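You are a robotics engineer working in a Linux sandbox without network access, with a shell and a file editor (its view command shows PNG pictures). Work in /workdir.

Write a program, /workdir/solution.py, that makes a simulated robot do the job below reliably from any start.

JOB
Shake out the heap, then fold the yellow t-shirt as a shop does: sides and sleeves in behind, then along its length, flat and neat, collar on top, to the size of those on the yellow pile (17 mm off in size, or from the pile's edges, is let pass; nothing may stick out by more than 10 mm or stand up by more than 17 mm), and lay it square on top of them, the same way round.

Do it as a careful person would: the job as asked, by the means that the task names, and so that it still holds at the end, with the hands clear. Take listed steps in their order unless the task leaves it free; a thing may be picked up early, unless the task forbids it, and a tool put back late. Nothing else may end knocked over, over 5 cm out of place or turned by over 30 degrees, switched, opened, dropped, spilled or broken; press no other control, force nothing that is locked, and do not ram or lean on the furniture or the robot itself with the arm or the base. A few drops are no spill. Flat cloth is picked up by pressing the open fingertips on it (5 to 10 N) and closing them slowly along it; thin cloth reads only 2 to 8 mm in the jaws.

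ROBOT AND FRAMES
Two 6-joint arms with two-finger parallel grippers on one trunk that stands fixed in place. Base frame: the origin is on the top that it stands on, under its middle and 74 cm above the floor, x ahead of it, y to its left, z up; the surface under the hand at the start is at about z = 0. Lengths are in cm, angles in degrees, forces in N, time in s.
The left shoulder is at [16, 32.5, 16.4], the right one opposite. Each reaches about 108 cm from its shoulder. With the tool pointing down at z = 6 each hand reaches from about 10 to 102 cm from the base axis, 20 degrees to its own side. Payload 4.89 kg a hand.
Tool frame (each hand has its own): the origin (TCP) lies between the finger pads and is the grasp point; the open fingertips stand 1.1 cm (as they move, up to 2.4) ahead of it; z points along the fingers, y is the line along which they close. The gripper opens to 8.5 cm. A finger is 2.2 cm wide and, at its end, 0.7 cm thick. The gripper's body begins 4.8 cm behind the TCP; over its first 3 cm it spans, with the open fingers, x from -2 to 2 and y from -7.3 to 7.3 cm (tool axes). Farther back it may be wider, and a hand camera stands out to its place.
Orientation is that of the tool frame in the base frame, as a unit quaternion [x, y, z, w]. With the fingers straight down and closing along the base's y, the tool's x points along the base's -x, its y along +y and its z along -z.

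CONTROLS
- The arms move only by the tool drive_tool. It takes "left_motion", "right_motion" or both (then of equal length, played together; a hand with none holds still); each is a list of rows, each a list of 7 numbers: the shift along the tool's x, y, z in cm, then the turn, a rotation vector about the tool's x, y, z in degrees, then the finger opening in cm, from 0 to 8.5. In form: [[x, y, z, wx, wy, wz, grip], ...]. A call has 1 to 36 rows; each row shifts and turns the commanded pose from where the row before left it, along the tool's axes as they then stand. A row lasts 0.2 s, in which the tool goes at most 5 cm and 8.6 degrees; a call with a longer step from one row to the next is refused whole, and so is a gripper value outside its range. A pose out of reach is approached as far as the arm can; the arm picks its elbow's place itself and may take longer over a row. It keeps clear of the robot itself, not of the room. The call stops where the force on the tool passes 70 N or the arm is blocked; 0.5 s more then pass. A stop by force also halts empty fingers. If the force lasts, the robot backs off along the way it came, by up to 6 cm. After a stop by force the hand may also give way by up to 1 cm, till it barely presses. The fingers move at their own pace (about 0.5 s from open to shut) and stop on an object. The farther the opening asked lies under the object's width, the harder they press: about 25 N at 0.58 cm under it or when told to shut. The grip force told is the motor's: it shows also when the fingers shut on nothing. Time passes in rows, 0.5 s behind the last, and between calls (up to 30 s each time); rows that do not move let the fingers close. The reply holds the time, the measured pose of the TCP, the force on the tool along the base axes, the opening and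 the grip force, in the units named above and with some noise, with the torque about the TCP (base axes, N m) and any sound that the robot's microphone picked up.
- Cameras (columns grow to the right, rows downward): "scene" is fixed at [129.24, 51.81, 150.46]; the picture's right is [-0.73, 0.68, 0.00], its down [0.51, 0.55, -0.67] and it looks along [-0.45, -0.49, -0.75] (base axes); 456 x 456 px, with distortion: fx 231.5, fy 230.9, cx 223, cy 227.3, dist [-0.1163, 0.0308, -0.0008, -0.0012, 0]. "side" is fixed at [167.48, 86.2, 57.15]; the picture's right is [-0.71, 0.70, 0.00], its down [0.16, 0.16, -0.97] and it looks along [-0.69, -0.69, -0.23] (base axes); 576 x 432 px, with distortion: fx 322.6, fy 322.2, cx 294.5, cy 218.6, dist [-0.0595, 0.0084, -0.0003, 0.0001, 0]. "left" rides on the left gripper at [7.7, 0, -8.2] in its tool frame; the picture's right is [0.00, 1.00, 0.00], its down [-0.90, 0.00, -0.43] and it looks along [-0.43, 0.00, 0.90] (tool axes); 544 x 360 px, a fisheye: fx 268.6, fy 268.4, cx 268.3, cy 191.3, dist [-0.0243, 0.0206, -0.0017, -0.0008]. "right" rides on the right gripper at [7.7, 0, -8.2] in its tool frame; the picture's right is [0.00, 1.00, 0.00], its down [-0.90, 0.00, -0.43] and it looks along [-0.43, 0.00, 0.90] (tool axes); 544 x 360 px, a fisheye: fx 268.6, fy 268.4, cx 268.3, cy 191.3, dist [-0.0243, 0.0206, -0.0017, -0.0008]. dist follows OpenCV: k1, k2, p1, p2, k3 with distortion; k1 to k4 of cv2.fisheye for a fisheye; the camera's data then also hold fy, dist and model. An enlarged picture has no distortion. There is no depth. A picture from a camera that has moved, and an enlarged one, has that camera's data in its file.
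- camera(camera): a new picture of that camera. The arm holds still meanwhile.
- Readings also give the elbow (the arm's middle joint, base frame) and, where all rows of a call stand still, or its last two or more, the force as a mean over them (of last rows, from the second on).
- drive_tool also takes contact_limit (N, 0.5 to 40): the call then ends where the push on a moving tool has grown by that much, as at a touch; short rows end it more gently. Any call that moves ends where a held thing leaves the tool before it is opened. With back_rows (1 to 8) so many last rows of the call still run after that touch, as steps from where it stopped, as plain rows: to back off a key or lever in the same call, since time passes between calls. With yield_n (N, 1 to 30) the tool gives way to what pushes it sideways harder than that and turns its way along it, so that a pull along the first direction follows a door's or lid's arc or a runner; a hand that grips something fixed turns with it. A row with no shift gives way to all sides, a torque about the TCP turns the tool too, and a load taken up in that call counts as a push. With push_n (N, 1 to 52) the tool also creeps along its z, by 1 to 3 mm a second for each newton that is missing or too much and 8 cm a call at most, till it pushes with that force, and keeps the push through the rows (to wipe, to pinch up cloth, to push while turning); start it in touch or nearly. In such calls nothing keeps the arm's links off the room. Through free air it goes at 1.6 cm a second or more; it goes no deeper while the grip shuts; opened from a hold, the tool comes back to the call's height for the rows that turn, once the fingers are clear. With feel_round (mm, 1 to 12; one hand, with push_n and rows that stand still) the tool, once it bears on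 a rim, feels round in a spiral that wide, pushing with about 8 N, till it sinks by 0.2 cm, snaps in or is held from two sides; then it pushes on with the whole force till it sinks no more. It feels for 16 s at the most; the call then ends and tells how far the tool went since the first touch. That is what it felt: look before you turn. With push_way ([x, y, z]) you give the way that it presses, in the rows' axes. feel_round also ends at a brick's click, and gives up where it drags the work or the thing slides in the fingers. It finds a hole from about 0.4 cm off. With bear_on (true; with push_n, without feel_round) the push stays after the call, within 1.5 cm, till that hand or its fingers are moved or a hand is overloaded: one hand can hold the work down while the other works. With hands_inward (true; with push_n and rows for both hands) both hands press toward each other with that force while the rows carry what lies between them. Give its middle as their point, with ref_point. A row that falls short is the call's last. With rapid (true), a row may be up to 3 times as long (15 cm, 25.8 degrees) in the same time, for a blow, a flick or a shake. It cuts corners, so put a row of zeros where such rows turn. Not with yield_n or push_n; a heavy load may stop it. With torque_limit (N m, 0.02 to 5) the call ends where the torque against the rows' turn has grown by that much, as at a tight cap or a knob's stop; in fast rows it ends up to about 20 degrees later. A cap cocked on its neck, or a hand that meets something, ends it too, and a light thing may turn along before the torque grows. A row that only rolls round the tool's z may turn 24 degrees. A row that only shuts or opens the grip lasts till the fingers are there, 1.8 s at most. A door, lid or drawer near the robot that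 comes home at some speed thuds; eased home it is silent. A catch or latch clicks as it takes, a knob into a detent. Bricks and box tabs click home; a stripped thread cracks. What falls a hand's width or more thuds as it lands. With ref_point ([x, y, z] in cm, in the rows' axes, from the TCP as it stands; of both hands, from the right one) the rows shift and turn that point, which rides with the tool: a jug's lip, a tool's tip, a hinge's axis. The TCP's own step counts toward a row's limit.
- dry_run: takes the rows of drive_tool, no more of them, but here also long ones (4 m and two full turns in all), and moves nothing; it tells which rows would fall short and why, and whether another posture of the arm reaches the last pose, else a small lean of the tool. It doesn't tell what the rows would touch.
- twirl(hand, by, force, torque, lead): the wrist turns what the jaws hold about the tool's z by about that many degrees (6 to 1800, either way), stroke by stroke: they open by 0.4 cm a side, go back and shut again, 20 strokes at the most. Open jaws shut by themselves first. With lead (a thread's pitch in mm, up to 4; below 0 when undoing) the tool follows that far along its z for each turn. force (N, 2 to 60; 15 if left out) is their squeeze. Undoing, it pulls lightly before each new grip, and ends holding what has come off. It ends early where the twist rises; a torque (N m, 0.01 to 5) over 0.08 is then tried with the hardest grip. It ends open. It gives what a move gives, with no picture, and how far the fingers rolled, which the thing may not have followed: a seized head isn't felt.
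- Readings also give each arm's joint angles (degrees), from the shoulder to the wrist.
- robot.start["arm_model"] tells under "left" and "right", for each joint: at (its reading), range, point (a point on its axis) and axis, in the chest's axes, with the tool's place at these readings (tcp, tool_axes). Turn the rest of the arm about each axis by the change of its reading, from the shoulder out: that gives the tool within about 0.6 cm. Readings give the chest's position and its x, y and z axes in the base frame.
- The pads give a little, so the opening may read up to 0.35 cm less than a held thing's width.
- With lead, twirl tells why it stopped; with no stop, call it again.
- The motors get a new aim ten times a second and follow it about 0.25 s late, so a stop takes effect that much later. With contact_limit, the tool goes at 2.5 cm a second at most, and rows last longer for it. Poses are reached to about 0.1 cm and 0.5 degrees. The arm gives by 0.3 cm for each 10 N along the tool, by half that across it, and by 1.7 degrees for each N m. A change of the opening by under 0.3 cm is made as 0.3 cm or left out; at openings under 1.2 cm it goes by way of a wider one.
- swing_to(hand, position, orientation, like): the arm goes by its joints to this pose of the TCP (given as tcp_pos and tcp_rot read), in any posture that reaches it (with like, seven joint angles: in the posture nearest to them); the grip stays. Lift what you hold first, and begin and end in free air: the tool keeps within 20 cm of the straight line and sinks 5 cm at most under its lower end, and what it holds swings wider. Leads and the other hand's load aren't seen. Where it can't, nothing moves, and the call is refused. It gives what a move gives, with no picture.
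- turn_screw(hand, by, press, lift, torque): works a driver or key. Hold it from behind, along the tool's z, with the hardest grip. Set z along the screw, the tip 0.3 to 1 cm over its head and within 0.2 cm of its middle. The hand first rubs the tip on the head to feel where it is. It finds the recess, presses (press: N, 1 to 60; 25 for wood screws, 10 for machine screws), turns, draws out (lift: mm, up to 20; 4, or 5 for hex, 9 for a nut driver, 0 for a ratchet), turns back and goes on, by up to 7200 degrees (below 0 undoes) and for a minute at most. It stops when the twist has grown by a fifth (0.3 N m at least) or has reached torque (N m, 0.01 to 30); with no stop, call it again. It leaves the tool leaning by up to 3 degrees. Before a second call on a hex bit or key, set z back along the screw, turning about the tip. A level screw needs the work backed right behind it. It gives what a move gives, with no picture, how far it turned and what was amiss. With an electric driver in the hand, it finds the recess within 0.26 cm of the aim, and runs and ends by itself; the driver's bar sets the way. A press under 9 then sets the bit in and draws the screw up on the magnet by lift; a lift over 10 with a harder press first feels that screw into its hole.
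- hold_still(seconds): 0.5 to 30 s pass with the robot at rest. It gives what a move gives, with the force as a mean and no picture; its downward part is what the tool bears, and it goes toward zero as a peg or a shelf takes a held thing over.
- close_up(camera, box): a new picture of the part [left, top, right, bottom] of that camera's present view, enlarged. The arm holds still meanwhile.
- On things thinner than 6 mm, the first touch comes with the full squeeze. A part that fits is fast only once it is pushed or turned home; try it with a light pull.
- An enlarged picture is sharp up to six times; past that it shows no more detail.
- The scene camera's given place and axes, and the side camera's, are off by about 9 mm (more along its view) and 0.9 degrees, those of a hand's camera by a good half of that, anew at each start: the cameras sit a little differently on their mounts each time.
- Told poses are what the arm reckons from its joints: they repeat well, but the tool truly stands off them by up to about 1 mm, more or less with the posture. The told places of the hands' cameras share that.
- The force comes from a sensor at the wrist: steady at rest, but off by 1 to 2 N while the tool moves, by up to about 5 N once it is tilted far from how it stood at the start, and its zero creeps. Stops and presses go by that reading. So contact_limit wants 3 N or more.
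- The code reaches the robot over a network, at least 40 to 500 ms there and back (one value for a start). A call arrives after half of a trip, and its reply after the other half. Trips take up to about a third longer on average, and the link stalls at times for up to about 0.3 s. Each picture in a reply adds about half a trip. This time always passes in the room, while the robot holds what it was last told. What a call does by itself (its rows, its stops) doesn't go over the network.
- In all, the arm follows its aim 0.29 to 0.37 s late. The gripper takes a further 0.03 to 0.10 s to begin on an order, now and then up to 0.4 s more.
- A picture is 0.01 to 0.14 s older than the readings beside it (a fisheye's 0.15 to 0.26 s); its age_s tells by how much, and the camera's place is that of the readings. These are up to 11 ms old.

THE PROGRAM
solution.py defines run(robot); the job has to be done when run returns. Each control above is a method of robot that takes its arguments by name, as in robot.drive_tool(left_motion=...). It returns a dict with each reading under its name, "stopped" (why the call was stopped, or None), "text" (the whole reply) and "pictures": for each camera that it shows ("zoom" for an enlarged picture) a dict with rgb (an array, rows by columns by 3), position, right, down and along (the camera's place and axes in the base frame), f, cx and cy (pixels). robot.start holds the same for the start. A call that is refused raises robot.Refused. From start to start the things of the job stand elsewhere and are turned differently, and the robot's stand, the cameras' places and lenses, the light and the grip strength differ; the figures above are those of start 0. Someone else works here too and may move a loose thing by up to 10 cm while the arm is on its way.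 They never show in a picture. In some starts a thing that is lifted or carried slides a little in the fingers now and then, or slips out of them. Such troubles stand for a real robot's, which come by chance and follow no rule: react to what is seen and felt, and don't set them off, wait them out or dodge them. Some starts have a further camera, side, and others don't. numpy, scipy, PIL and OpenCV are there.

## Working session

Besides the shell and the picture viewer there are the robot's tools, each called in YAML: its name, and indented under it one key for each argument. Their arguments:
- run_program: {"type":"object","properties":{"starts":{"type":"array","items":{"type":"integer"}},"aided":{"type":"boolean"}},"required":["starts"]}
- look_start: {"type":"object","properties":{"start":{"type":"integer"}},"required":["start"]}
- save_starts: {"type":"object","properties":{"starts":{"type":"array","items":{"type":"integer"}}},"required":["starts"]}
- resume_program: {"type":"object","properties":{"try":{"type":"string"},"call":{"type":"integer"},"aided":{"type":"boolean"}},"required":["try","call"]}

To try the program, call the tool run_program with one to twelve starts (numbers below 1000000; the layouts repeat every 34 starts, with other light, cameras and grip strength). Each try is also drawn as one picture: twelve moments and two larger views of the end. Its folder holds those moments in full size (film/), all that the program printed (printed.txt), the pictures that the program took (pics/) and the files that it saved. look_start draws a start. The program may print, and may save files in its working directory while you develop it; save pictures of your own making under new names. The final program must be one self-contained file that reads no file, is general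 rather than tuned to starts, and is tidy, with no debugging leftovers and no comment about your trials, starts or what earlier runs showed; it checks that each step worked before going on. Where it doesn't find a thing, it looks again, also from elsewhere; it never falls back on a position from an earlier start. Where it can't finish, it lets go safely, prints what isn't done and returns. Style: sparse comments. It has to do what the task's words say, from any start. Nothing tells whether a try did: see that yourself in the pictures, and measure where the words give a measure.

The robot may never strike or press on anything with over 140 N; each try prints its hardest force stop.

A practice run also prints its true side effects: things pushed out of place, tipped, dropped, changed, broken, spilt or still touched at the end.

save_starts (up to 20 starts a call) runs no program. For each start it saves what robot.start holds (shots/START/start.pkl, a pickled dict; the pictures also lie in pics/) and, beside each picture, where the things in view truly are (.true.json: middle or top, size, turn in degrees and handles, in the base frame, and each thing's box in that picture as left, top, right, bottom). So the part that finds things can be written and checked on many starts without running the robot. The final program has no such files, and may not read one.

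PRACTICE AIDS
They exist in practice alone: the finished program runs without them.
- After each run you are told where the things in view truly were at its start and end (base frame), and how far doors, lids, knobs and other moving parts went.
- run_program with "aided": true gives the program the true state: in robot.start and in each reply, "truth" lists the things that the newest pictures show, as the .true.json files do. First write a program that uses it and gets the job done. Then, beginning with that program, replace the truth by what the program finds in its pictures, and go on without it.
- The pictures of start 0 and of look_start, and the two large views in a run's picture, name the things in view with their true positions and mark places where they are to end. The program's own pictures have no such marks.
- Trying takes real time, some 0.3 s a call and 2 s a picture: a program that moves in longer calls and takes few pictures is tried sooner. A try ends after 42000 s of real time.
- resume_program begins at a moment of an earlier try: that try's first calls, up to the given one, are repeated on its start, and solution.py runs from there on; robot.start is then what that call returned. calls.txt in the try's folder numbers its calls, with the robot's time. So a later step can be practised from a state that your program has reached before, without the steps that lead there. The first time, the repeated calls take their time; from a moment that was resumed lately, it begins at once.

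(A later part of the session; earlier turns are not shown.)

```bash
cd /workdir; ls; ls runs | tail -20; wc -l src/*; for s in 8 4 7; do echo "== $s"; cat runs/016_start$s/log.txt | cut -c1-220; done
```

```text
exp
old
pics
runs
shots
solution.py
src
start0
tools
view
015_start19
015_start2
015_start22
015_start3
015_start4
015_start5
015_start7
015_start9
016_start0
016_start1
016_start11
016_start19
016_start2
016_start25
016_start26
016_start4
016_start5
016_start7
016_start8
016_start9
   49 src/a_head.py
   82 src/b_kin.py
  180 src/c_rig.py
  179 src/d_view.py
   40 src/dev.py
  180 src/e_hands.py
  141 src/f_scene.py
  121 src/g_paths.py
  165 src/h_places.py
  289 src/i_eyes.py
  140 src/j_hands.py
  295 src/k_job.py
 1861 total
== 8
start 8 {'shake': False}
    1 survey [[16.7, 12.3, 0.1], [11.0, 16.8, 0.1], [14.3, 28.0, 0.1], [9.2, 8.3, 0.1]] [6.5, 25.1, 0.5] 0.2 11.1 real=15
    2 survey [[16.7, 12.3, 0.1], [11.0, 16.8, 0.1], [14.3, 28.0, 0.1], [9.2, 8.3, 0.1]] [6.5, 25.1, 0.5] 0.2 11.1 real=18
    3 survey [[16.7, 12.3, 0.1], [11.0, 16.8, 0.1], [14.3, 28.0, 0.1], [9.2, 8.3, 0.1]] [6.5, 25.1, 0.5] 0.2 11.1 real=32
    4 survey [[16.7, 12.3, 0.1], [11.0, 16.8, 0.1], [14.3, 28.0, 0.1], [9.2, 8.3, 0.1]] [6.5, 25.1, 0.5] 0.2 11.1 real=35
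    5 survey [[16.7, 12.3, 0.1], [11.0, 16.8, 0.1], [14.3, 28.0, 0.1], [9.2, 8.3, 0.1]] [6.5, 25.1, 0.5] 0.2 11.1 real=51
    6 survey [[16.7, 12.3, 0.1], [11.0, 16.8, 0.1], [14.3, 28.0, 0.1], [9.2, 8.3, 0.1]] [6.5, 25.1, 0.5] 0.2 11.1 real=54
    7 survey [[16.7, 12.3, 0.1], [11.0, 16.8, 0.1], [14.3, 28.0, 0.1], [9.2, 8.3, 0.1]] [6.5, 25.1, 0.5] 0.2 11.1 real=68
    8 survey [[16.7, 12.3, 0.1], [11.0, 16.8, 0.1], [14.3, 28.0, 0.1], [9.2, 8.3, 0.1]] [6.5, 25.1, 0.5] 0.2 11.1 real=71
calibration 3331 2867 63 0.0007 [ 0.12  0.19  0.17  0.15 -0.66  0.33 -0.   -0.11 -0.49 -0.28 -0.72  0.22]
table 222.54302514006918 [[6.0, -60.0], [90.0, 25.0], [33.0, 81.0], [-51.0, -4.0]]
yellow [([40.0, 31.2], np.float64(410.5)), ([10.8, 18.4], np.float64(314.0))] others [([-29.0, -0.0], np.float64(508.0))]
    9 pile [[16.7, 12.3, 0.1], [11.0, 16.8, 0.1], [14.3, 28.0, 0.1], [9.2, 8.3, 0.1]] [6.5, 25.1, 0.5] 0.2 11.1 real=102
    10 pile [[16.7, 12.3, 0.1], [11.0, 16.8, 0.1], [14.3, 28.0, 0.1], [9.2, 8.3, 0.1]] [6.5, 25.1, 0.5] 0.2 11.1 real=113
as_pile 4.413776021450758 0.0802838378585875 0.925933839633174 (18.395004272460938, 22.14112663269043) [([43.5, 31.8], np.float64(28.6))] 0.0
pile [39.95 31.01] [350.    22.63  18.75   5.01   3.48]
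layout {1: (np.float64(9.288418088373074), 6.0, 0.0), -1: (np.float64(0.6289442968319056), 6.0, 0.0)} {1: [([23.0, -22.0], -120, np.float64(40.3)), ([15.0, -29.0], -120, np.float64(57.5))], -1: [([15.0, -24.0], -120, np.
    11 shirt [[16.7, 12.3, 0.1], [11.0, 16.8, 0.1], [14.3, 28.0, 0.1], [9.2, 8.3, 0.1]] [6.5, 25.1, 0.5] 0.2 11.1 real=334
    12 shirt [[16.7, 12.3, 0.1], [11.0, 16.8, 0.1], [14.3, 28.0, 0.1], [9.2, 8.3, 0.1]] [6.5, 25.1, 0.5] 0.2 11.1 real=353
shape [11.  18.1] area 288 cut 0.0 red []
hem [47.3 10.3] 174.2 miss 1.41 red side 0.0
plan tips 38.3 (90, 150) lay [33. 16.] 75 -1 pinch [[[15.5, 28.1, 2.2, -13.5, 43.8, -10.5, 0.0], [9.3, 7.5, 2.4, 226.5, 3.4, 3.6, 0.0]]]
press [7.5 9.2] t=96.8 real=496 l:[15.63, 28.01, 2.54] F[-1.8, 1.4, 7.3] w2.96 r:[9.32, 7.66, 2.71] F[-1.4, -0.8, 9.1] w3.04 
pinched t=98.4 real=544 l:[15.68, 27.97, 2.57] F[-0.4, -1.6, 8.7] w0.28 r:[9.25, 7.7, 2.76] F[-2.8, -1.3, 11.0] w0.2 
moved t=103.8 real=795 l:[30.12, -30.4, 47.17] F[0.0, 1.9, -0.1] w0.24 r:[10.23, -25.74, 47.12] F[-1.5, 0.6, -0.2] w0.16 
stretched t=109.5 real=1158 l:[41.31, -33.22, 46.94] F[-1.2, 1.7, 0.3] w0.24 r:[-0.78, -23.15, 47.23] F[0.7, 0.0, -0.8] w0.16 stopped in row 4 (right hand): the force on the tool changed by as much as was asked; the comm
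gap 41.9
moved t=110.5 real=1231 l:[40.82, -33.07, 46.9] F[-1.0, 1.1, 0.1] w0.24 r:[-0.23, -23.38, 47.33] F[0.2, 0.8, -0.4] w0.16 
shaken t=112.7 real=1394 l:[40.71, -33.04, 46.76] F[-0.3, 1.1, 0.4] w0.24 r:[-0.25, -23.45, 47.19] F[0.0, 0.6, 0.2] w0.16 
moved t=118.7 real=1596 l:[53.11, 10.47, 3.31] F[-1.0, -0.6, 1.4] w0.24 r:[12.61, 21.0, 3.36] F[0.6, -1.2, -1.3] w0.16 
released t=120.9 real=1668 l:[54.16, 14.58, 8.07] F[-0.5, -0.2, -0.7] w1.36 r:[14.32, 25.31, 8.03] F[-0.9, -0.9, -2.1] w1.36 
    13 shirt [[8.4, -4.5, 0.2], [37.7, -15.0, 1.2], [53.9, 13.5, 1.3], [13.3, 19.4, 2.0]] [33.5, 10.3, 0.2] 0.71 3.3 real=1700
    14 shirt [[8.4, -4.5, 0.2], [37.7, -15.0, 1.2], [53.9, 13.5, 1.3], [13.3, 19.4, 2.0]] [33.5, 10.3, 0.2] 0.71 3.3 real=1711
shape [28.5  3.7] area 952 cut 0.0 red [([32.2, 15.0], np.float64(24.0))]
hem [37.4 31.2] 250.6 miss 0.27 red side 2.5270707621270834
   tucked 10.0 top 9.4 reach 23.1 -20.9
   armpits [np.float64(17.1), np.float64(22.2)]
plan tips 31.6 (180, 90) lay [33. 16.] 75 -1 pinch [[[53.9, 13.5, 2.5, 21.6, 13.9, 5.5, 0.0], [9.9, -4.1, 2.5, 111.6, 7.4, -18.6, 0.0]]]
press [7.4 5.8] t=149.0 real=1808 l:[53.93, 13.48, 2.69] F[-1.3, 0.5, 7.3] w3.08 r:[9.99, -4.03, 2.67] F[-0.3, -1.1, 4.7] w3.04 
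pinched t=150.6 real=1847 l:[53.98, 13.57, 2.78] F[-0.3, 2.4, 8.0] w0.84 r:[10.04, -3.97, 2.75] F[1.3, 1.0, 6.3] w0.16 
moved t=155.2 real=2008 l:[40.23, -32.58, 46.64] F[0.2, 1.0, 0.1] w0.28 r:[0.08, -23.16, 46.9] F[-0.8, 1.1, -0.3] w0.0 stopped in row 19 (right hand): the held thing left the tool; the commanded pose is now the measured 
moved t=161.2 real=2202 l:[53.75, 10.49, 3.55] F[-0.5, -1.9, 2.9] w0.28 r:[12.12, 21.29, 3.46] F[-0.8, 0.2, -0.5] w0.0 
released t=163.4 real=2276 l:[54.56, 14.48, 8.14] F[-0.3, -0.4, -0.8] w1.36 r:[13.57, 25.46, 8.15] F[0.0, -0.8, -1.0] w1.4 
    15 shirt [[66.8, 3.6, -73.8], [53.3, -13.2, -73.8], [59.6, -22.8, -73.7], [70.4, -4.0, -73.9]] [61.5, -14.3, -73.8] 0.23 -66.6 real=2319
    16 shirt [[66.8, 3.6, -73.8], [53.3, -13.2, -73.8], [59.6, -22.8, -73.7], [70.4, -4.0, -73.9]] [61.5, -14.3, -73.8] 0.23 -66.6 real=2331
    17 shirt [[66.8, 3.6, -73.8], [53.3, -13.2, -73.8], [59.6, -22.8, -73.7], [70.4, -4.0, -73.9]] [61.5, -14.3, -73.8] 0.23 -66.6 real=2348
    18 shirt [[66.8, 3.6, -73.8], [53.3, -13.2, -73.8], [59.6, -22.8, -73.7], [70.4, -4.0, -73.9]] [61.5, -14.3, -73.8] 0.23 -66.6 real=2366
    19 shirt [[66.8, 3.6, -73.8], [53.3, -13.2, -73.8], [59.6, -22.8, -73.7], [70.4, -4.0, -73.9]] [61.5, -14.3, -73.8] 0.23 -66.6 real=2376
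    20 shirt [[66.8, 3.6, -73.8], [53.3, -13.2, -73.8], [59.6, -22.8, -73.7], [70.4, -4.0, -73.9]] [61.5, -14.3, -73.8] 0.23 -66.6 real=2387
AGAIN the shirt is not to be seen
    21 final [[66.8, 3.6, -73.8], [53.3, -13.2, -73.8], [59.6, -22.8, -73.7], [70.4, -4.0, -73.9]] [61.5, -14.3, -73.8] 0.23 -66.6 real=2403
    22 final [[66.8, 3.6, -73.8], [53.3, -13.2, -73.8], [59.6, -22.8, -73.7], [70.4, -4.0, -73.9]] [61.5, -14.3, -73.8] 0.23 -66.6 real=2419
    23 shirt [[66.8, 3.6, -73.8], [53.3, -13.2, -73.8], [59.6, -22.8, -73.7], [70.4, -4.0, -73.9]] [61.5, -14.3, -73.8] 0.23 -66.6 real=2435
    24 shirt [[66.8, 3.6, -73.8], [53.3, -13.2, -73.8], [59.6, -22.8, -73.7], [70.4, -4.0, -73.9]] [61.5, -14.3, -73.8] 0.23 -66.6 real=2446
    25 shirt [[66.8, 3.6, -73.8], [53.3, -13.2, -73.8], [59.6, -22.8, -73.7], [70.4, -4.0, -73.9]] [61.5, -14.3, -73.8] 0.23 -66.6 real=2458
    26 shirt [[66.8, 3.6, -73.8], [53.3, -13.2, -73.8], [59.6, -22.8, -73.7], [70.4, -4.0, -73.9]] [61.5, -14.3, -73.8] 0.23 -66.6 real=2475
    27 shirt [[66.8, 3.6, -73.8], [53.3, -13.2, -73.8], [59.6, -22.8, -73.7], [70.4, -4.0, -73.9]] [61.5, -14.3, -73.8] 0.23 -66.6 real=2494
    28 shirt [[66.8, 3.6, -73.8], [53.3, -13.2, -73.8], [59.6, -22.8, -73.7], [70.4, -4.0, -73.9]] [61.5, -14.3, -73.8] 0.23 -66.6 real=2513
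AGAIN the shirt is not to be seen
    29 final [[66.8, 3.6, -73.8], [53.3, -13.2, -73.8], [59.6, -22.8, -73.7], [70.4, -4.0, -73.9]] [61.5, -14.3, -73.8] 0.23 -66.6 real=2529
    30 final [[66.8, 3.6, -73.8], [53.3, -13.2, -73.8], [59.6, -22.8, -73.7], [70.4, -4.0, -73.9]] [61.5, -14.3, -73.8] 0.23 -66.6 real=2544
    31 shirt [[66.8, 3.6, -73.8], [53.3, -13.2, -73.8], [59.6, -22.8, -73.7], [70.4, -4.0, -73.9]] [61.5, -14.3, -73.8] 0.23 -66.6 real=2566
    32 shirt [[66.8, 3.6, -73.8], [53.3, -13.2, -73.8], [59.6, -22.8, -73.7], [70.4, -4.0, -73.9]] [61.5, -14.3, -73.8] 0.23 -66.6 real=2580
    33 shirt [[66.8, 3.6, -73.8], [53.3, -13.2, -73.8], [59.6, -22.8, -73.7], [70.4, -4.0, -73.9]] [61.5, -14.3, -73.8] 0.23 -66.6 real=2597
    34 shirt [[66.8, 3.6, -73.8], [53.3, -13.2, -73.8], [59.6, -22.8, -73.7], [70.4, -4.0, -73.9]] [61.5, -14.3, -73.8] 0.23 -66.6 real=2612
    35 shirt [[66.8, 3.6, -73.8], [53.3, -13.2, -73.8], [59.6, -22.8, -73.7], [70.4, -4.0, -73.9]] [61.5, -14.3, -73.8] 0.23 -66.6 real=2626
    36 shirt [[66.8, 3.6, -73.8], [53.3, -13.2, -73.8], [59.6, -22.8, -73.7], [70.4, -4.0, -73.9]] [61.5, -14.3, -73.8] 0.23 -66.6 real=2641
AGAIN the shirt is not to be seen
    37 final [[66.8, 3.6, -73.8], [53.3, -13.2, -73.8], [59.6, -22.8, -73.7], [70.4, -4.0, -73.9]] [61.5, -14.3, -73.8] 0.23 -66.6 real=2663
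    38 final [[66.8, 3.6, -73.8], [53.3, -13.2, -73.8], [59.6, -22.8, -73.7], [70.4, -4.0, -73.9]] [61.5, -14.3, -73.8] 0.23 -66.6 real=2679
    39 shirt [[66.8, 3.6, -73.8], [53.3, -13.2, -73.8], [59.6, -22.8, -73.7], [70.4, -4.0, -73.9]] [61.5, -14.3, -73.8] 0.23 -66.6 real=2697
    40 shirt [[66.8, 3.6, -73.8], [53.3, -13.2, -73.8], [59.6, -22.8, -73.7], [70.4, -4.0, -73.9]] [61.5, -14.3, -73.8] 0.23 -66.6 real=2711
    41 shirt [[66.8, 3.6, -73.8], [53.3, -13.2, -73.8], [59.6, -22.8, -73.7], [70.4, -4.0, -73.9]] [61.5, -14.3, -73.8] 0.23 -66.6 real=2727
    42 shirt [[66.8, 3.6, -73.8], [53.3, -13.2, -73.8], [59.6, -22.8, -73.7], [70.4, -4.0, -73.9]] [61.5, -14.3, -73.8] 0.23 -66.6 real=2741
    43 shirt [[66.8, 3.6, -73.8], [53.3, -13.2, -73.8], [59.6, -22.8, -73.7], [70.4, -4.0, -73.9]] [61.5, -14.3, -73.8] 0.23 -66.6 real=2759
    44 shirt [[66.8, 3.6, -73.8], [53.3, -13.2, -73.8], [59.6, -22.8, -73.7], [70.4, -4.0, -73.9]] [61.5, -14.3, -73.8] 0.23 -66.6 real=2775
AGAIN the shirt is not to be seen
TROUBLE the shirt is not to be seen
== 4
start 4 {'shake': False}
    1 survey [[16.7, 12.3, 0.1], [11.0, 16.8, 0.1], [14.3, 28.0, 0.1], [9.2, 8.3, 0.1]] [6.5, 25.1, 0.5] 0.2 11.1 real=17
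    2 survey [[16.7, 12.3, 0.1], [11.0, 16.8, 0.1], [14.3, 28.0, 0.1], [9.2, 8.3, 0.1]] [6.5, 25.1, 0.5] 0.2 11.1 real=20
    3 survey [[16.7, 12.3, 0.1], [11.0, 16.8, 0.1], [14.3, 28.0, 0.1], [9.2, 8.3, 0.1]] [6.5, 25.1, 0.5] 0.2 11.1 real=36
    4 survey [[16.7, 12.3, 0.1], [11.0, 16.8, 0.1], [14.3, 28.0, 0.1], [9.2, 8.3, 0.1]] [6.5, 25.1, 0.5] 0.2 11.1 real=41
    5 survey [[16.7, 12.3, 0.1], [11.0, 16.8, 0.1], [14.3, 28.0, 0.1], [9.2, 8.3, 0.1]] [6.5, 25.1, 0.5] 0.2 11.1 real=59
    6 survey [[16.7, 12.3, 0.1], [11.0, 16.8, 0.1], [14.3, 28.0, 0.1], [9.2, 8.3, 0.1]] [6.5, 25.1, 0.5] 0.2 11.1 real=63
    7 survey [[16.7, 12.3, 0.1], [11.0, 16.8, 0.1], [14.3, 28.0, 0.1], [9.2, 8.3, 0.1]] [6.5, 25.1, 0.5] 0.2 11.1 real=82
    8 survey [[16.7, 12.3, 0.1], [11.0, 16.8, 0.1], [14.3, 28.0, 0.1], [9.2, 8.3, 0.1]] [6.5, 25.1, 0.5] 0.2 11.1 real=86
calibration 2726 2277 55 0.0008 [-0.72  0.27 -0.33 -0.61  0.46 -0.1   0.31 -0.7   0.39 -0.04 -0.36 -0.14]
table 181.55200976188314 [[5.0, -60.0], [90.0, 24.0], [34.0, 81.0], [-51.0, -4.0]]
yellow [([34.7, 38.7], np.float64(423.0)), ([11.2, 18.0], np.float64(315.5))] others [([-29.0, 0.0], np.float64(465.5))]
    9 pile [[16.7, 12.3, 0.1], [11.0, 16.8, 0.1], [14.3, 28.0, 0.1], [9.2, 8.3, 0.1]] [6.5, 25.1, 0.5] 0.2 11.1 real=120
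    10 pile [[16.7, 12.3, 0.1], [11.0, 16.8, 0.1], [14.3, 28.0, 0.1], [9.2, 8.3, 0.1]] [6.5, 25.1, 0.5] 0.2 11.1 real=139
as_pile 4.25975979398936 0.1002968056127429 0.9243533324329738 (18.493282318115234, 22.339574813842773) [([38.6, 37.8], np.float64(30.7))] 0.0
pile [34.67 38.46] [331.29  22.84  18.94   4.86   3.22]
layout {1: (np.float64(11.5984375467917), 6.0, 0.0), -1: (np.float64(6.25431689311172), 6.0, 0.0)} {1: [([59.0, 17.0], 30, np.float64(29.8)), ([20.0, -21.0], -105, np.float64(39.1))], -1: [([25.0, -19.0], -120, np.float6
    11 shirt [[16.7, 12.3, 0.1], [11.0, 16.8, 0.1], [14.3, 28.0, 0.1], [9.2, 8.3, 0.1]] [6.5, 25.1, 0.5] 0.2 11.1 real=417
    12 shirt [[16.7, 12.3, 0.1], [11.0, 16.8, 0.1], [14.3, 28.0, 0.1], [9.2, 8.3, 0.1]] [6.5, 25.1, 0.5] 0.2 11.1 real=430
shape [11.3 17.7] area 287 cut 0.0 red []
hem [-25.2   7.9] 368.4 miss 1.38 red side 0.0
plan tips 25.0 (240, 150) lay [32. 22.] 90 -1 pinch [[[15.1, 27.7, 2.5, 135.4, 17.8, -17.5, 0.0], [9.4, 7.2, 2.4, 225.4, 3.5, 3.6, 0.0]]]
press [5.1 6.6] t=105.4 real=606 l:[15.12, 27.7, 2.7] F[0.3, -0.1, 4.5] w3.0 r:[9.31, 7.29, 2.7] F[-0.6, -1.1, 7.2] w3.0 
pinched t=107.4 real=716 l:[15.23, 27.6, 2.78] F[0.8, -0.9, 2.5] w0.36 r:[9.3, 7.32, 2.74] F[-0.4, -0.3, 9.2] w0.24 
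moved t=113.9 real=1061 l:[43.39, -23.79, 46.6] F[-1.2, 0.6, -0.3] w0.31 r:[21.38, -24.56, 47.18] F[-0.1, 0.5, 1.6] w0.24 
stretched t=121.2 real=1466 l:[58.23, -23.81, 47.13] F[-4.3, 0.3, 0.0] w0.29 r:[6.33, -24.38, 47.2] F[2.9, 0.3, 0.4] w0.24 stopped in row 4 (left hand): the force on the tool changed by as much as was asked; the commande
gap 50.9
moved t=122.6 real=1498 l:[55.13, -23.82, 47.12] F[-1.6, 0.5, 0.4] w0.29 r:[9.46, -24.44, 47.27] F[0.5, -0.6, 1.1] w0.24 
shaken t=125.0 real=1560 l:[55.14, -23.75, 47.26] F[-1.8, 0.2, -0.6] w0.29 r:[9.45, -24.38, 47.22] F[0.1, 0.3, 0.6] w0.24 
moved t=131.3 real=1748 l:[55.64, 21.16, 3.13] F[0.1, -1.4, -0.4] w0.29 r:[10.87, 21.48, 3.21] F[-0.8, -0.7, -0.3] w0.24 
released t=133.9 real=1821 l:[55.57, 25.3, 7.87] F[0.7, -1.3, -1.2] w1.39 r:[11.6, 25.97, 7.62] F[-1.5, -0.1, -2.4] w1.39 
    13 shirt [[16.4, -6.7, 0.2], [47.5, -7.5, 0.9], [53.9, 22.0, 1.4], [10.4, 23.8, 0.1]] [31.6, 11.8, 0.4] 0.69 2.8 real=1853
    14 shirt [[16.4, -6.7, 0.2], [47.5, -7.5, 0.9], [53.9, 22.0, 1.4], [10.4, 23.8, 0.1]] [31.6, 11.8, 0.4] 0.69 2.8 real=1864
shape [31.3  7.3] area 947 cut 0.0 red [([32.8, 18.4], np.float64(20.4))]
hem [32.4 36.3] 268.7 miss 0.29 red side 2.9426012159374904
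   tucked 9.7 top 11.1 reach 23.1 -23.2
   armpits [np.float64(19.5), np.float64(19.8)]
plan hem 31.4 (0, 0) lay [59. 17.] 30 1 pinch [[[17.3, -6.0, 2.4, -1.2, 10.0, -0.2, 0.0], [45.7, -6.6, 2.4, 178.8, 10.0, -0.2, 0.0]]]
press [1.1 1.1] t=158.8 real=1932 l:[17.38, -6.09, 2.69] F[-0.2, -0.2, 1.3] w2.69 r:[45.69, -6.64, 2.68] F[-0.4, -0.9, 1.8] w2.71 stopped in row 2 (left hand): the force on the tool changed by as much as was asked; the c
press [7.8 7.5] t=160.0 real=1976 l:[17.39, -6.06, 2.64] F[-1.6, -0.3, 8.0] w2.69 r:[45.7, -6.61, 2.63] F[-2.2, -1.0, 8.2] w2.71 
pinched t=162.5 real=2046 l:[17.44, -6.03, 2.67] F[1.3, 1.3, 7.7] w0.24 r:[45.75, -6.54, 2.7] F[-2.6, 1.3, 10.5] w0.6 
moved t=166.9 real=2167 l:[11.37, 5.87, 47.1] F[-0.9, 0.3, -0.9] w0.24 r:[25.09, -17.68, 47.48] F[0.3, 0.3, -0.4] w0.24 
stretched t=169.4 real=2229 l:[10.16, 8.02, 47.2] F[0.3, -2.9, -0.4] w0.24 r:[26.3, -20.1, 47.41] F[-2.0, 2.3, -0.3] w0.24 stopped in row 1 (left hand): the force on the tool changed by as much as was asked; the commande
gap 30.7
moved t=175.6 real=2379 l:[50.93, 31.22, 3.42] F[-0.4, -2.1, 0.2] w0.24 r:[67.09, 3.68, 3.75] F[-2.1, 1.8, 0.1] w0.24 
released t=178.0 real=2415 l:[54.96, 33.39, 8.05] F[-0.9, 0.0, -0.6] w1.44 r:[70.78, 5.98, 8.17] F[-0.4, -0.1, -0.7] w1.37 
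< truncated lines 171-205 >
... 12.9, 2.4, 30.5, -8.6, -5.1, 0.0]]] [[58.5, 18.9, 3.6, -149.5, 23.8, -20.8, 0.0], [36.1, -2.9, 3.6, 30.5, 6.6, -30.9, 0.0]]
press [ 6.  10.2] t=287.0 real=3419 l:[56.75, 22.06, 2.65] F[-1.5, 0.3, 5.8] w2.52 r:[26.82, 13.02, 2.81] F[-2.0, -1.1, 11.2] w2.57 
pinched t=288.9 real=3462 l:[56.77, 22.02, 2.66] F[-0.2, -1.1, 4.4] w0.36 r:[26.87, 13.01, 2.84] F[0.9, -0.1, 10.3] w0.53 
moved t=292.3 real=3538 l:[58.47, 18.89, 3.39] F[0.9, -0.4, -1.4] w0.36 r:[36.01, -3.01, 3.5] F[-1.8, 1.3, 0.4] w0.24 
released t=294.8 real=3595 l:[60.61, 15.24, 8.67] F[0.9, -0.5, -2.0] w1.44 r:[38.19, -6.55, 8.57] F[-1.5, 1.0, -1.2] w1.44 
    23 shirt [[60.2, 20.0, 1.7], [69.1, 1.6, -7.2], [47.1, -19.0, -0.7], [35.0, -3.9, 1.7]] [29.4, -10.9, 0.2] 0.76 2.4 real=3613
    24 shirt [[60.2, 20.0, 1.7], [69.1, 1.6, -7.2], [47.1, -19.0, -0.7], [35.0, -3.9, 1.7]] [29.4, -10.9, 0.2] 0.76 2.4 real=3626
shape [46.9 -0.8] area 1060 cut 0.0 red []
refit [np.float32(0.72), np.float32(1.72)]
side 1 frame [25.1 -7.3] 28.4 edge [2.  6.9 7.2 7.4 7.6 7.6 7.7 7.7 7.7 8.  8.2 8.4 8.7 8.9 9.1 9.1 9.1 9.
 9.2 9.2] [np.False_, np.False_]
side -1 frame [26.3 -9.7] 32.1 edge [10.4 16.1 20.  20.1 19.6 19.2 18.6 18.  17.5 17.  16.6 16.1 15.7 15.2
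 14.7 14.3 13.9 13.4 12.9 12.5] [np.True_, np.True_]
fold [[8.0, -18.8], [42.4, -11.1]] 0.4 [[[68.2, 3.5, 2.4, -147.9, 8.5, 5.3, 0.0], [43.1, -21.4, 2.4, 32.1, -8.5, -5.3, 0.0]]] [[66.0, 6.8, 3.6, -147.9, -7.5, 30.7, 0.0], [32.7, -4.8, 4.1, 32.1, -27.1, 24.3, 0.0]]
press [4.7 6.1] t=312.8 real=3671 l:[68.24, 3.47, 2.63] F[-1.6, 0.2, 4.8] w2.57 r:[43.1, -21.4, 2.71] F[-0.3, 0.1, 7.1] w2.57 
pinched t=315.3 real=3744 l:[68.22, 3.44, 2.67] F[0.2, -1.6, 6.0] w0.19 r:[43.11, -21.41, 2.78] F[0.3, 0.7, 5.5] w0.19 
moved t=318.7 real=3841 l:[66.0, 6.89, 3.5] F[-1.5, 0.1, 0.5] w0.19 r:[32.85, -4.78, 3.8] F[0.2, 0.6, 3.2] w0.17 
released t=321.3 real=3896 l:[63.72, 10.33, 8.59] F[-1.8, 0.2, -0.4] w1.39 r:[30.38, -1.22, 9.17] F[0.7, 0.4, 1.9] w1.37 
    25 shirt [[60.9, 19.2, 1.7], [68.0, -1.3, -2.6], [37.1, -12.2, 1.8], [35.9, -4.7, 1.7]] [30.2, -12.0, 0.2] 0.57 4.0 real=3913
    26 shirt [[60.9, 19.2, 1.7], [68.0, -1.3, -2.6], [37.1, -12.2, 1.8], [35.9, -4.7, 1.7]] [30.2, -12.0, 0.2] 0.57 4.0 real=3932
shape [47.4  2. ] area 825 cut 0.0 red []
refit [np.float32(0.68), np.float32(1.07)]
side -1 frame [26.2 -8.8] 29.2 edge [ 9.2  9.7  9.9 10.   9.9  9.9  9.8  9.9 10.2 10.4 10.3 10.3 10.2 10.8
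 11.9 12.9 13.  12.4 11.9 11.2] [np.False_, np.True_]
fold [[10.5, -22.5], [42.4, -9.9]] 0.4 [[[68.0, 3.2, 2.4, -150.8, 8.7, 4.9, 0.0], [46.3, -23.4, 2.4, 29.2, -8.7, -4.9, 0.0]]] [[67.3, 4.5, 3.6, -150.8, -5.9, 31.1, 0.0], [33.3, -0.0, 4.2, 29.2, -23.4, 21.3, 0.0]]
press [ 5.5 -0.4] t=341.3 real=3966 l:[68.1, 3.2, 2.69] F[-0.2, 0.4, 5.5] w2.47 r:[46.39, -23.35, 8.48] F[-0.3, 0.4, 1.0] w2.52 
pinched t=343.1 real=4011 l:[68.09, 3.18, 2.65] F[-0.4, -0.1, 4.0] w0.19 r:[46.41, -23.36, 8.47] F[-0.2, 0.1, 1.0] w0.0 
moved t=346.5 real=4104 l:[67.24, 4.56, 3.5] F[-1.5, 0.2, -0.1] w0.19 r:[33.23, -0.05, 10.08] F[0.1, 0.1, 2.7] w0.0 
released t=349.0 real=4157 l:[65.27, 8.24, 8.58] F[-1.7, 0.1, -0.2] w1.39 r:[31.29, 3.66, 15.24] F[0.2, 0.3, 1.7] w1.39 
    27 shirt [[61.1, 19.1, 1.8], [67.9, -0.6, -2.7], [37.1, -12.1, 1.8], [36.0, -4.7, 1.7]] [30.2, -12.0, 0.2] 0.57 4.0 real=4174
    28 shirt [[61.1, 19.1, 1.8], [67.9, -0.6, -2.7], [37.1, -12.1, 1.8], [36.0, -4.7, 1.7]] [30.2, -12.0, 0.2] 0.57 4.0 real=4191
shape [47.7  2.1] area 812 cut 0.0 red []
refit [np.float32(0.62), np.float32(0.94)]
side -1 frame [26.4 -8.7] 28.8 edge [ 9.   9.3  9.6  9.7  9.6  9.6  9.5  9.5  9.9 10.1 10.1 10.   9.9 10.5
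 11.3 12.4 12.8 12.2 11.6 11.1] [np.False_, np.True_]
fold [[10.5, -22.5], [42.4, -9.7]] 0.4 [[[68.2, 3.3, 2.4, -151.2, 8.8, 4.8, 0.0], [46.5, -23.3, 2.4, 28.8, -8.8, -4.8, 0.0]]] [[67.7, 4.2, 3.6, -151.2, -5.7, 31.1, 0.0], [33.6, 0.1, 4.2, 28.8, -23.2, 21.5, 0.0]]
press [ 4.9 -0.4] t=366.6 real=4228 l:[68.23, 3.36, 2.7] F[-1.5, -0.7, 4.5] w2.47 r:[46.5, -23.29, 8.43] F[-0.4, 0.1, 0.8] w2.52 
pinched t=368.4 real=4292 l:[68.22, 3.32, 2.61] F[-0.5, -1.4, 4.4] w0.24 r:[46.53, -23.26, 8.42] F[-0.4, 0.6, 0.8] w0.0 
moved t=371.8 real=4384 l:[67.67, 4.23, 3.59] F[-1.6, 0.4, -0.3] w0.17 r:[33.53, 0.08, 10.24] F[-0.1, 0.1, 2.5] w0.0 
released t=374.2 real=4440 l:[65.68, 7.9, 8.54] F[-1.8, 0.2, -0.3] w1.37 r:[31.54, 3.73, 15.31] F[0.3, 0.5, 2.0] w1.39 
    29 shirt [[61.3, 19.0, 1.8], [67.9, -0.2, -2.2], [37.1, -12.1, 1.8], [36.0, -4.7, 1.7]] [30.2, -12.0, 0.2] 0.57 4.0 real=4475
    30 shirt [[61.3, 19.0, 1.8], [67.9, -0.2, -2.2], [37.1, -12.1, 1.8], [36.0, -4.7, 1.7]] [30.2, -12.0, 0.2] 0.57 4.0 real=4493
shape [47.7  2.3] area 821 cut 0.0 red []
refit [np.float32(0.62), np.float32(0.96)]
side -1 frame [26.5 -8.5] 28.8 edge [ 9.   9.4  9.6  9.7  9.7  9.6  9.7  9.6 10.  10.2 10.1 10.1 10.  10.4
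 11.1 12.5 12.7 12.1 11.5 11. ] [np.False_, np.True_]
AGAIN a side of the shirt stays out
BUDGET
== 7
start 7 {'shake': False}
    1 survey [[16.7, 12.3, 0.1], [11.0, 16.8, 0.1], [14.3, 28.0, 0.1], [9.2, 8.3, 0.1]] [6.5, 25.1, 0.5] 0.2 11.1 real=15
    2 survey [[16.7, 12.3, 0.1], [11.0, 16.8, 0.1], [14.3, 28.0, 0.1], [9.2, 8.3, 0.1]] [6.5, 25.1, 0.5] 0.2 11.1 real=20
    3 survey [[16.7, 12.3, 0.1], [11.0, 16.8, 0.1], [14.3, 28.0, 0.1], [9.2, 8.3, 0.1]] [6.5, 25.1, 0.5] 0.2 11.1 real=37
    4 survey [[16.7, 12.3, 0.1], [11.0, 16.8, 0.1], [14.3, 28.0, 0.1], [9.2, 8.3, 0.1]] [6.5, 25.1, 0.5] 0.2 11.1 real=40
    5 survey [[16.7, 12.3, 0.1], [11.0, 16.8, 0.1], [14.3, 28.0, 0.1], [9.2, 8.3, 0.1]] [6.5, 25.1, 0.5] 0.2 11.1 real=58
    6 survey [[16.7, 12.3, 0.1], [11.0, 16.8, 0.1], [14.3, 28.0, 0.1], [9.2, 8.3, 0.1]] [6.5, 25.1, 0.5] 0.2 11.1 real=62
    7 survey [[16.7, 12.3, 0.1], [11.0, 16.8, 0.1], [14.3, 28.0, 0.1], [9.2, 8.3, 0.1]] [6.5, 25.1, 0.5] 0.2 11.1 real=78
    8 survey [[16.7, 12.3, 0.1], [11.0, 16.8, 0.1], [14.3, 28.0, 0.1], [9.2, 8.3, 0.1]] [6.5, 25.1, 0.5] 0.2 11.1 real=81
calibration 2587 2095 81 0.0009 [ 0.03  0.32 -1.16 -0.17 -0.27  0.61  0.28 -0.78  0.72 -0.33 -0.37 -0.18]
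table 185.59795720425018 [[5.0, -60.0], [90.0, 24.0], [34.0, 80.0], [-51.0, -4.0]]
yellow [([41.8, 36.8], np.float64(416.25)), ([11.1, 18.0], np.float64(312.25))] others [([-29.0, -1.0], np.float64(492.75))]
    9 pile [[16.7, 12.3, 0.1], [11.0, 16.8, 0.1], [14.3, 28.0, 0.1], [9.2, 8.3, 0.1]] [6.5, 25.1, 0.5] 0.2 11.1 real=137
    10 pile [[16.7, 12.3, 0.1], [11.0, 16.8, 0.1], [14.3, 28.0, 0.1], [9.2, 8.3, 0.1]] [6.5, 25.1, 0.5] 0.2 11.1 real=157
as_pile 4.362287297844887 0.08938578516244888 0.9243690413055435 (18.416046142578125, 22.2989501953125) [([44.7, 34.5], np.float64(31.0))] 0.0
pile [41.6  36.68] [303.94  22.71  18.89   4.96   3.38]
layout {1: (np.float64(7.9879666868854295), 6.0, 0.0), -1: (np.float64(1.6564596130869087), 6.0, 0.0)} {1: [([15.0, -27.0], -120, np.float64(38.0)), ([20.0, -21.0], -105, np.float64(39.3)), ([25.0, 14.0], 90, np.float64(
    11 shirt [[16.7, 12.3, 0.1], [11.0, 16.8, 0.1], [14.3, 28.0, 0.1], [9.2, 8.3, 0.1]] [6.5, 25.1, 0.5] 0.2 11.1 real=490
    12 shirt [[16.7, 12.3, 0.1], [11.0, 16.8, 0.1], [14.3, 28.0, 0.1], [9.2, 8.3, 0.1]] [6.5, 25.1, 0.5] 0.2 11.1 real=510
shape [11.1 17.7] area 284 cut 0.0 red []
hem [-25.6  15.5] -3.1 miss 1.39 red side 0.0
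plan tips 15.8 (240, 270) lay [11.  3.] 165 -1 pinch [[[14.8, 27.7, 2.5, 135.3, 17.8, -17.6, 0.0], [9.7, 7.3, 2.4, 345.3, 29.0, -7.6, 0.0]]]
press [2.5 3.5] t=99.0 real=668 l:[14.84, 27.72, 2.76] F[-1.0, 0.6, 2.9] w3.04 r:[9.82, 7.28, 3.04] F[-0.4, -0.9, 1.9] w2.94 stopped in row 2 (left hand): the force on the tool changed by as much as was asked; the comman
press [7.4 5.7] t=100.1 real=701 l:[14.86, 27.72, 2.73] F[-1.7, 1.5, 7.8] w3.04 r:[9.79, 7.24, 3.0] F[0.2, -0.4, 4.1] w2.94 
pinched t=101.8 real=755 l:[14.83, 27.69, 2.8] F[-1.9, 1.6, 7.7] w0.19 r:[9.91, 7.36, 3.03] F[0.3, 1.0, 4.6] w0.0 
    13 shirt [[16.7, 12.3, 0.1], [11.1, 16.9, 0.1], [13.2, 28.2, 0.1], [9.5, 8.8, 0.1]] [6.4, 25.1, 0.5] 0.2 10.7 real=1007
    14 shirt [[16.7, 12.3, 0.1], [11.1, 16.9, 0.1], [13.2, 28.2, 0.1], [9.5, 8.8, 0.1]] [6.4, 25.1, 0.5] 0.2 10.7 real=1021
shape [11.3 17.8] area 288 cut 0.0 red []
hem [-25.    5.9] 370.8 miss 1.39 red side 0.0
plan tips 12.5 (150, 60) lay [11.  3.] 165 -1 pinch [[[8.4, 26.2, 2.4, 75.6, -7.5, -29.1, 0.0], [13.8, 8.1, 2.5, 165.6, 14.5, -3.7, 0.0]]]
press [1.6 2.1] t=139.3 real=1310 l:[8.39, 26.09, 2.82] F[-1.0, 0.2, 2.2] w3.04 r:[13.84, 8.11, 2.81] F[0.2, -0.5, 1.5] w2.94 stopped in row 2 (left hand): the force on the tool changed by as much as was asked; the comma
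press [7.6 5. ] t=140.4 real=1384 l:[8.39, 26.07, 2.78] F[-1.6, 1.5, 8.2] w3.04 r:[13.85, 8.14, 2.78] F[-0.8, -0.8, 4.4] w3.01 
pinched t=142.2 real=1468 l:[8.44, 26.07, 2.84] F[-0.7, 0.7, 8.5] w0.67 r:[13.86, 8.22, 2.82] F[-0.4, 0.8, 7.1] w0.51 
moved t=147.9 real=1727 l:[59.0, 2.06, 47.45] F[0.3, -0.1, -0.8] w0.35 r:[54.02, -18.51, 47.42] F[0.1, 0.4, -0.9] w0.48 
stretched t=152.0 real=1870 l:[61.48, 10.06, 47.3] F[0.4, 0.1, -1.1] w0.35 r:[51.81, -26.55, 47.47] F[0.4, 0.7, -0.3] w0.0 stopped in row 3 (right hand): the held thing left the tool; the commanded pose is now the measur
gap 36.1
moved t=159.0 real=2141 l:[16.77, 20.81, 3.27] F[-0.2, 0.2, 0.5] w0.35 r:[6.73, -13.32, 3.3] F[-0.7, 0.0, -0.4] w0.0 
released t=161.3 real=2217 l:[11.86, 21.27, 8.26] F[-0.3, -0.2, -0.4] w1.44 r:[2.2, -12.29, 8.06] F[-0.3, 0.1, -0.8] w1.41 
    15 shirt [[50.1, 1.5, 0.2], [36.6, 17.3, 0.6], [16.6, 23.4, 0.1], [37.7, 12.8, 0.1]] [17.6, 17.9, 0.3] 0.31 5.2 real=2243
    16 shirt [[50.1, 1.5, 0.2], [36.6, 17.3, 0.6], [16.6, 23.4, 0.1], [37.7, 12.8, 0.1]] [17.6, 17.9, 0.3] 0.31 5.2 real=2257
shape [30.7 13.6] area 411 cut 0.0 red []
hem [41.1 51.4] 249.6 miss 0.92 red side 0.0
plan tips 8.3 (90, 0) lay [11.  3.] 165 -1 pinch [[[13.6, 21.9, 2.5, 61.6, -11.9, -22.0, 0.0], [49.0, 3.2, 2.4, 151.6, 8.8, -4.7, 0.0]]]
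press [9.8 3.1] t=185.5 real=2327 l:[13.69, 21.75, 2.81] F[1.2, 1.4, 10.1] w3.04 r:[48.96, 3.18, 2.53] F[-0.2, 0.4, 2.3] w3.01 
press [9.6 5.2] t=186.6 real=2353 l:[13.68, 21.75, 2.81] F[1.0, 1.5, 9.9] w3.04 r:[48.98, 3.19, 2.52] F[-1.0, 0.0, 4.4] w3.01 
pinched t=188.5 real=2400 l:[13.72, 21.65, 2.89] F[2.7, -1.2, 9.3] w0.38 r:[49.02, 3.27, 2.6] F[-0.7, 0.9, 6.4] w0.45 
moved t=193.3 real=2591 l:[61.93, 10.53, 46.66] F[0.2, -0.4, -1.3] w0.38 r:[51.77, -27.41, 47.29] F[0.1, 0.7, -0.7] w0.38 
stretched t=196.3 real=2741 l:[62.97, 14.72, 47.08] F[-0.6, -3.3, -0.4] w0.38 r:[50.61, -31.72, 47.3] F[0.9, 3.6, -0.7] w0.38 stopped in row 2 (right hand): the force on the tool changed by as much as was asked; the comm
gap 46.3
moved t=197.5 real=2770 l:[62.87, 14.36, 47.21] F[-0.4, -2.1, -0.8] w0.38 r:[50.6, -31.26, 47.49] F[1.2, 2.6, -0.8] w0.38 
shaken t=199.8 real=2827 l:[62.9, 14.27, 47.25] F[-0.8, -1.7, -1.0] w0.38 r:[50.68, -31.13, 47.44] F[1.2, 2.9, -1.0] w0.38 
moved t=205.9 real=2977 l:[17.94, 25.74, 3.39] F[-0.9, -1.7, -0.4] w0.38 r:[5.39, -18.12, 3.42] F[0.3, 1.8, 0.1] w0.38 
released t=208.2 real=3022 l:[13.21, 26.11, 8.24] F[-0.6, 0.4, -0.4] w1.41 r:[0.88, -17.3, 8.09] F[-0.1, 0.1, -0.8] w1.41 
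    17 shirt [[2.1, -14.7, 0.8], [26.4, -0.2, 1.7], [18.0, 27.8, 0.1], [35.7, -11.9, 0.6]] [35.4, 14.2, 0.2] 0.67 2.7 real=3040
    18 shirt [[2.1, -14.7, 0.8], [26.4, -0.2, 1.7], [18.0, 27.8, 0.1], [35.7, -11.9, 0.6]] [35.4, 14.2, 0.2] 0.67 2.7 real=3058
shape [22.7  5.4] area 968 cut 0.042 red []
    19 shirt [[2.1, -14.7, 0.8], [26.4, -0.2, 1.7], [18.0, 27.8, 0.1], [35.7, -11.9, 0.6]] [35.4, 14.2, 0.2] 0.67 2.7 real=3070
    20 shirt [[2.1, -14.7, 0.8], [26.4, -0.2, 1.7], [18.0, 27.8, 0.1], [35.7, -11.9, 0.6]] [35.4, 14.2, 0.2] 0.67 2.7 real=3079
shape [22.7  5.5] area 964 cut 0.056 red []
hem [-5.9  8.1] 353.2 miss 0.84 red side 0.0
   armpits [np.float64(36.8), np.float64(18.7)]
plan tips 6.8 (0, 30) lay [11.  3.] 165 -1 pinch [[[33.0, 18.8, 2.4, -133.7, 3.5, 3.6, 0.0], [2.9, -12.8, 2.4, 76.3, 0.0, 0.0, 0.0]]]
press [1.9 2.2] t=243.0 real=3150 l:[33.03, 18.82, 2.62] F[-0.2, 0.4, 1.8] w2.94 r:[2.9, -12.81, 2.66] F[-0.4, 0.4, 1.7] w2.91 stopped in row 2 (right hand): the force on the tool changed by as much as was asked; the com
press [8.9 5.3] t=244.1 real=3170 l:[33.04, 18.81, 2.59] F[-1.6, -0.5, 8.8] w3.01 r:[2.9, -12.79, 2.62] F[-0.6, -0.6, 4.8] w2.91 
pinched t=245.8 real=3224 l:[33.03, 18.84, 2.71] F[-0.9, 0.4, 1.6] w0.29 r:[2.92, -12.72, 2.69] F[1.1, 0.9, 5.5] w0.61 
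moved t=251.4 real=3385 l:[61.85, 11.13, 47.2] F[0.2, 0.3, -0.6] w0.29 r:[51.27, -29.35, 47.07] F[0.1, 0.7, -1.1] w0.32 
stretched t=254.6 real=3442 l:[63.37, 15.79, 47.4] F[-0.6, -2.4, -1.0] w0.29 r:[49.96, -33.91, 47.28] F[0.3, 3.3, -1.1] w0.32 stopped in row 2 (left hand): the force on the tool changed by as much as was asked; the comma
gap 49.7
moved t=255.7 real=3463 l:[62.88, 14.49, 47.4] F[0.1, -0.4, -0.5] w0.29 r:[50.26, -32.71, 47.33] F[0.0, 1.3, -1.0] w0.32 
shaken t=258.2 real=3512 l:[62.9, 14.51, 47.37] F[0.0, -0.9, -0.5] w0.29 r:[50.3, -32.69, 47.35] F[0.4, 1.8, -0.8] w0.32 
moved t=264.4 real=3675 l:[17.95, 26.04, 3.42] F[0.1, -0.6, 0.2] w0.29 r:[4.88, -19.68, 3.39] F[0.2, 1.0, 0.2] w0.32 
released t=266.9 real=3734 l:[13.24, 26.39, 7.88] F[-0.4, 0.4, 0.0] w1.34 r:[0.52, -18.64, 8.21] F[-0.3, 0.4, -0.7] w1.41 
    21 shirt [[3.5, -21.7, 1.0], [32.1, -12.6, 0.2], [33.8, 19.5, 1.1], [30.0, -1.4, 2.4]] [18.4, 21.1, 0.6] 0.58 2.4 real=3750
    22 shirt [[3.5, -21.7, 1.0], [32.1, -12.6, 0.2], [33.8, 19.5, 1.1], [30.0, -1.4, 2.4]] [18.4, 21.1, 0.6] 0.58 2.4 real=3768
shape [19.9  2.4] area 821 cut 0.0 red []
hem [54.9  0.9] 167.5 miss 0.75 red side 0.0
   armpits [np.float64(45.8), np.float64(0.0)]
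plan tips 7.7 (0, 60) lay [11.  3.] 165 -1 pinch [[[32.8, 18.6, 2.4, -126.1, 2.9, 4.0, 0.0], [5.8, -18.3, 2.5, 113.9, -6.1, 13.7, 0.0]]]
press [2.2 4.8] t=294.3 real=3845 l:[32.81, 18.57, 2.63] F[0.2, 0.1, 1.9] w2.91 r:[5.8, -18.16, 3.03] F[-1.1, -0.6, 4.7] w2.91 stopped in row 2 (right hand): the force on the tool changed by as much as was asked; the com
press [5.8 4.8] t=295.4 real=3873 l:[32.82, 18.56, 2.61] F[-0.4, -0.1, 5.5] w2.94 r:[5.74, -18.19, 3.05] F[-1.1, -0.6, 4.7] w2.91 
pinched t=297.1 real=3929 l:[32.81, 18.57, 2.69] F[0.3, -0.1, 2.5] w0.35 r:[5.81, -18.16, 3.1] F[-0.9, 1.3, 6.8] w0.32 
moved t=301.6 real=4059 l:[61.79, 11.14, 47.24] F[0.6, 0.0, -0.9] w0.35 r:[51.08, -29.62, 47.28] F[0.3, 0.7, -1.1] w0.29 
stretched t=304.7 real=4152 l:[63.44, 16.33, 47.46] F[-0.8, -2.6, -0.4] w0.35 r:[49.65, -34.91, 47.19] F[0.8, 2.9, -0.6] w0.29 
gap 51.3
moved t=306.0 real=4198 l:[62.8, 13.96, 47.41] F[0.1, 0.3, -0.8] w0.35 r:[50.36, -32.66, 47.27] F[0.2, 0.5, -0.5] w0.29 
shaken t=308.4 real=4272 l:[62.75, 13.86, 47.41] F[0.2, 0.5, -0.9] w0.35 r:[50.27, -32.56, 47.31] F[0.2, 1.4, -0.8] w0.29 
moved t=314.5 real=4493 l:[17.8, 25.35, 3.37] F[0.1, -0.1, 0.4] w0.35 r:[4.83, -19.62, 3.56] F[-0.3, 0.0, -0.6] w0.29 
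released t=316.8 real=4562 l:[13.07, 25.79, 7.85] F[-0.3, 0.3, -0.1] w1.34 r:[0.6, -18.61, 8.31] F[0.0, 0.1, -0.9] w1.41 
BUDGET
```

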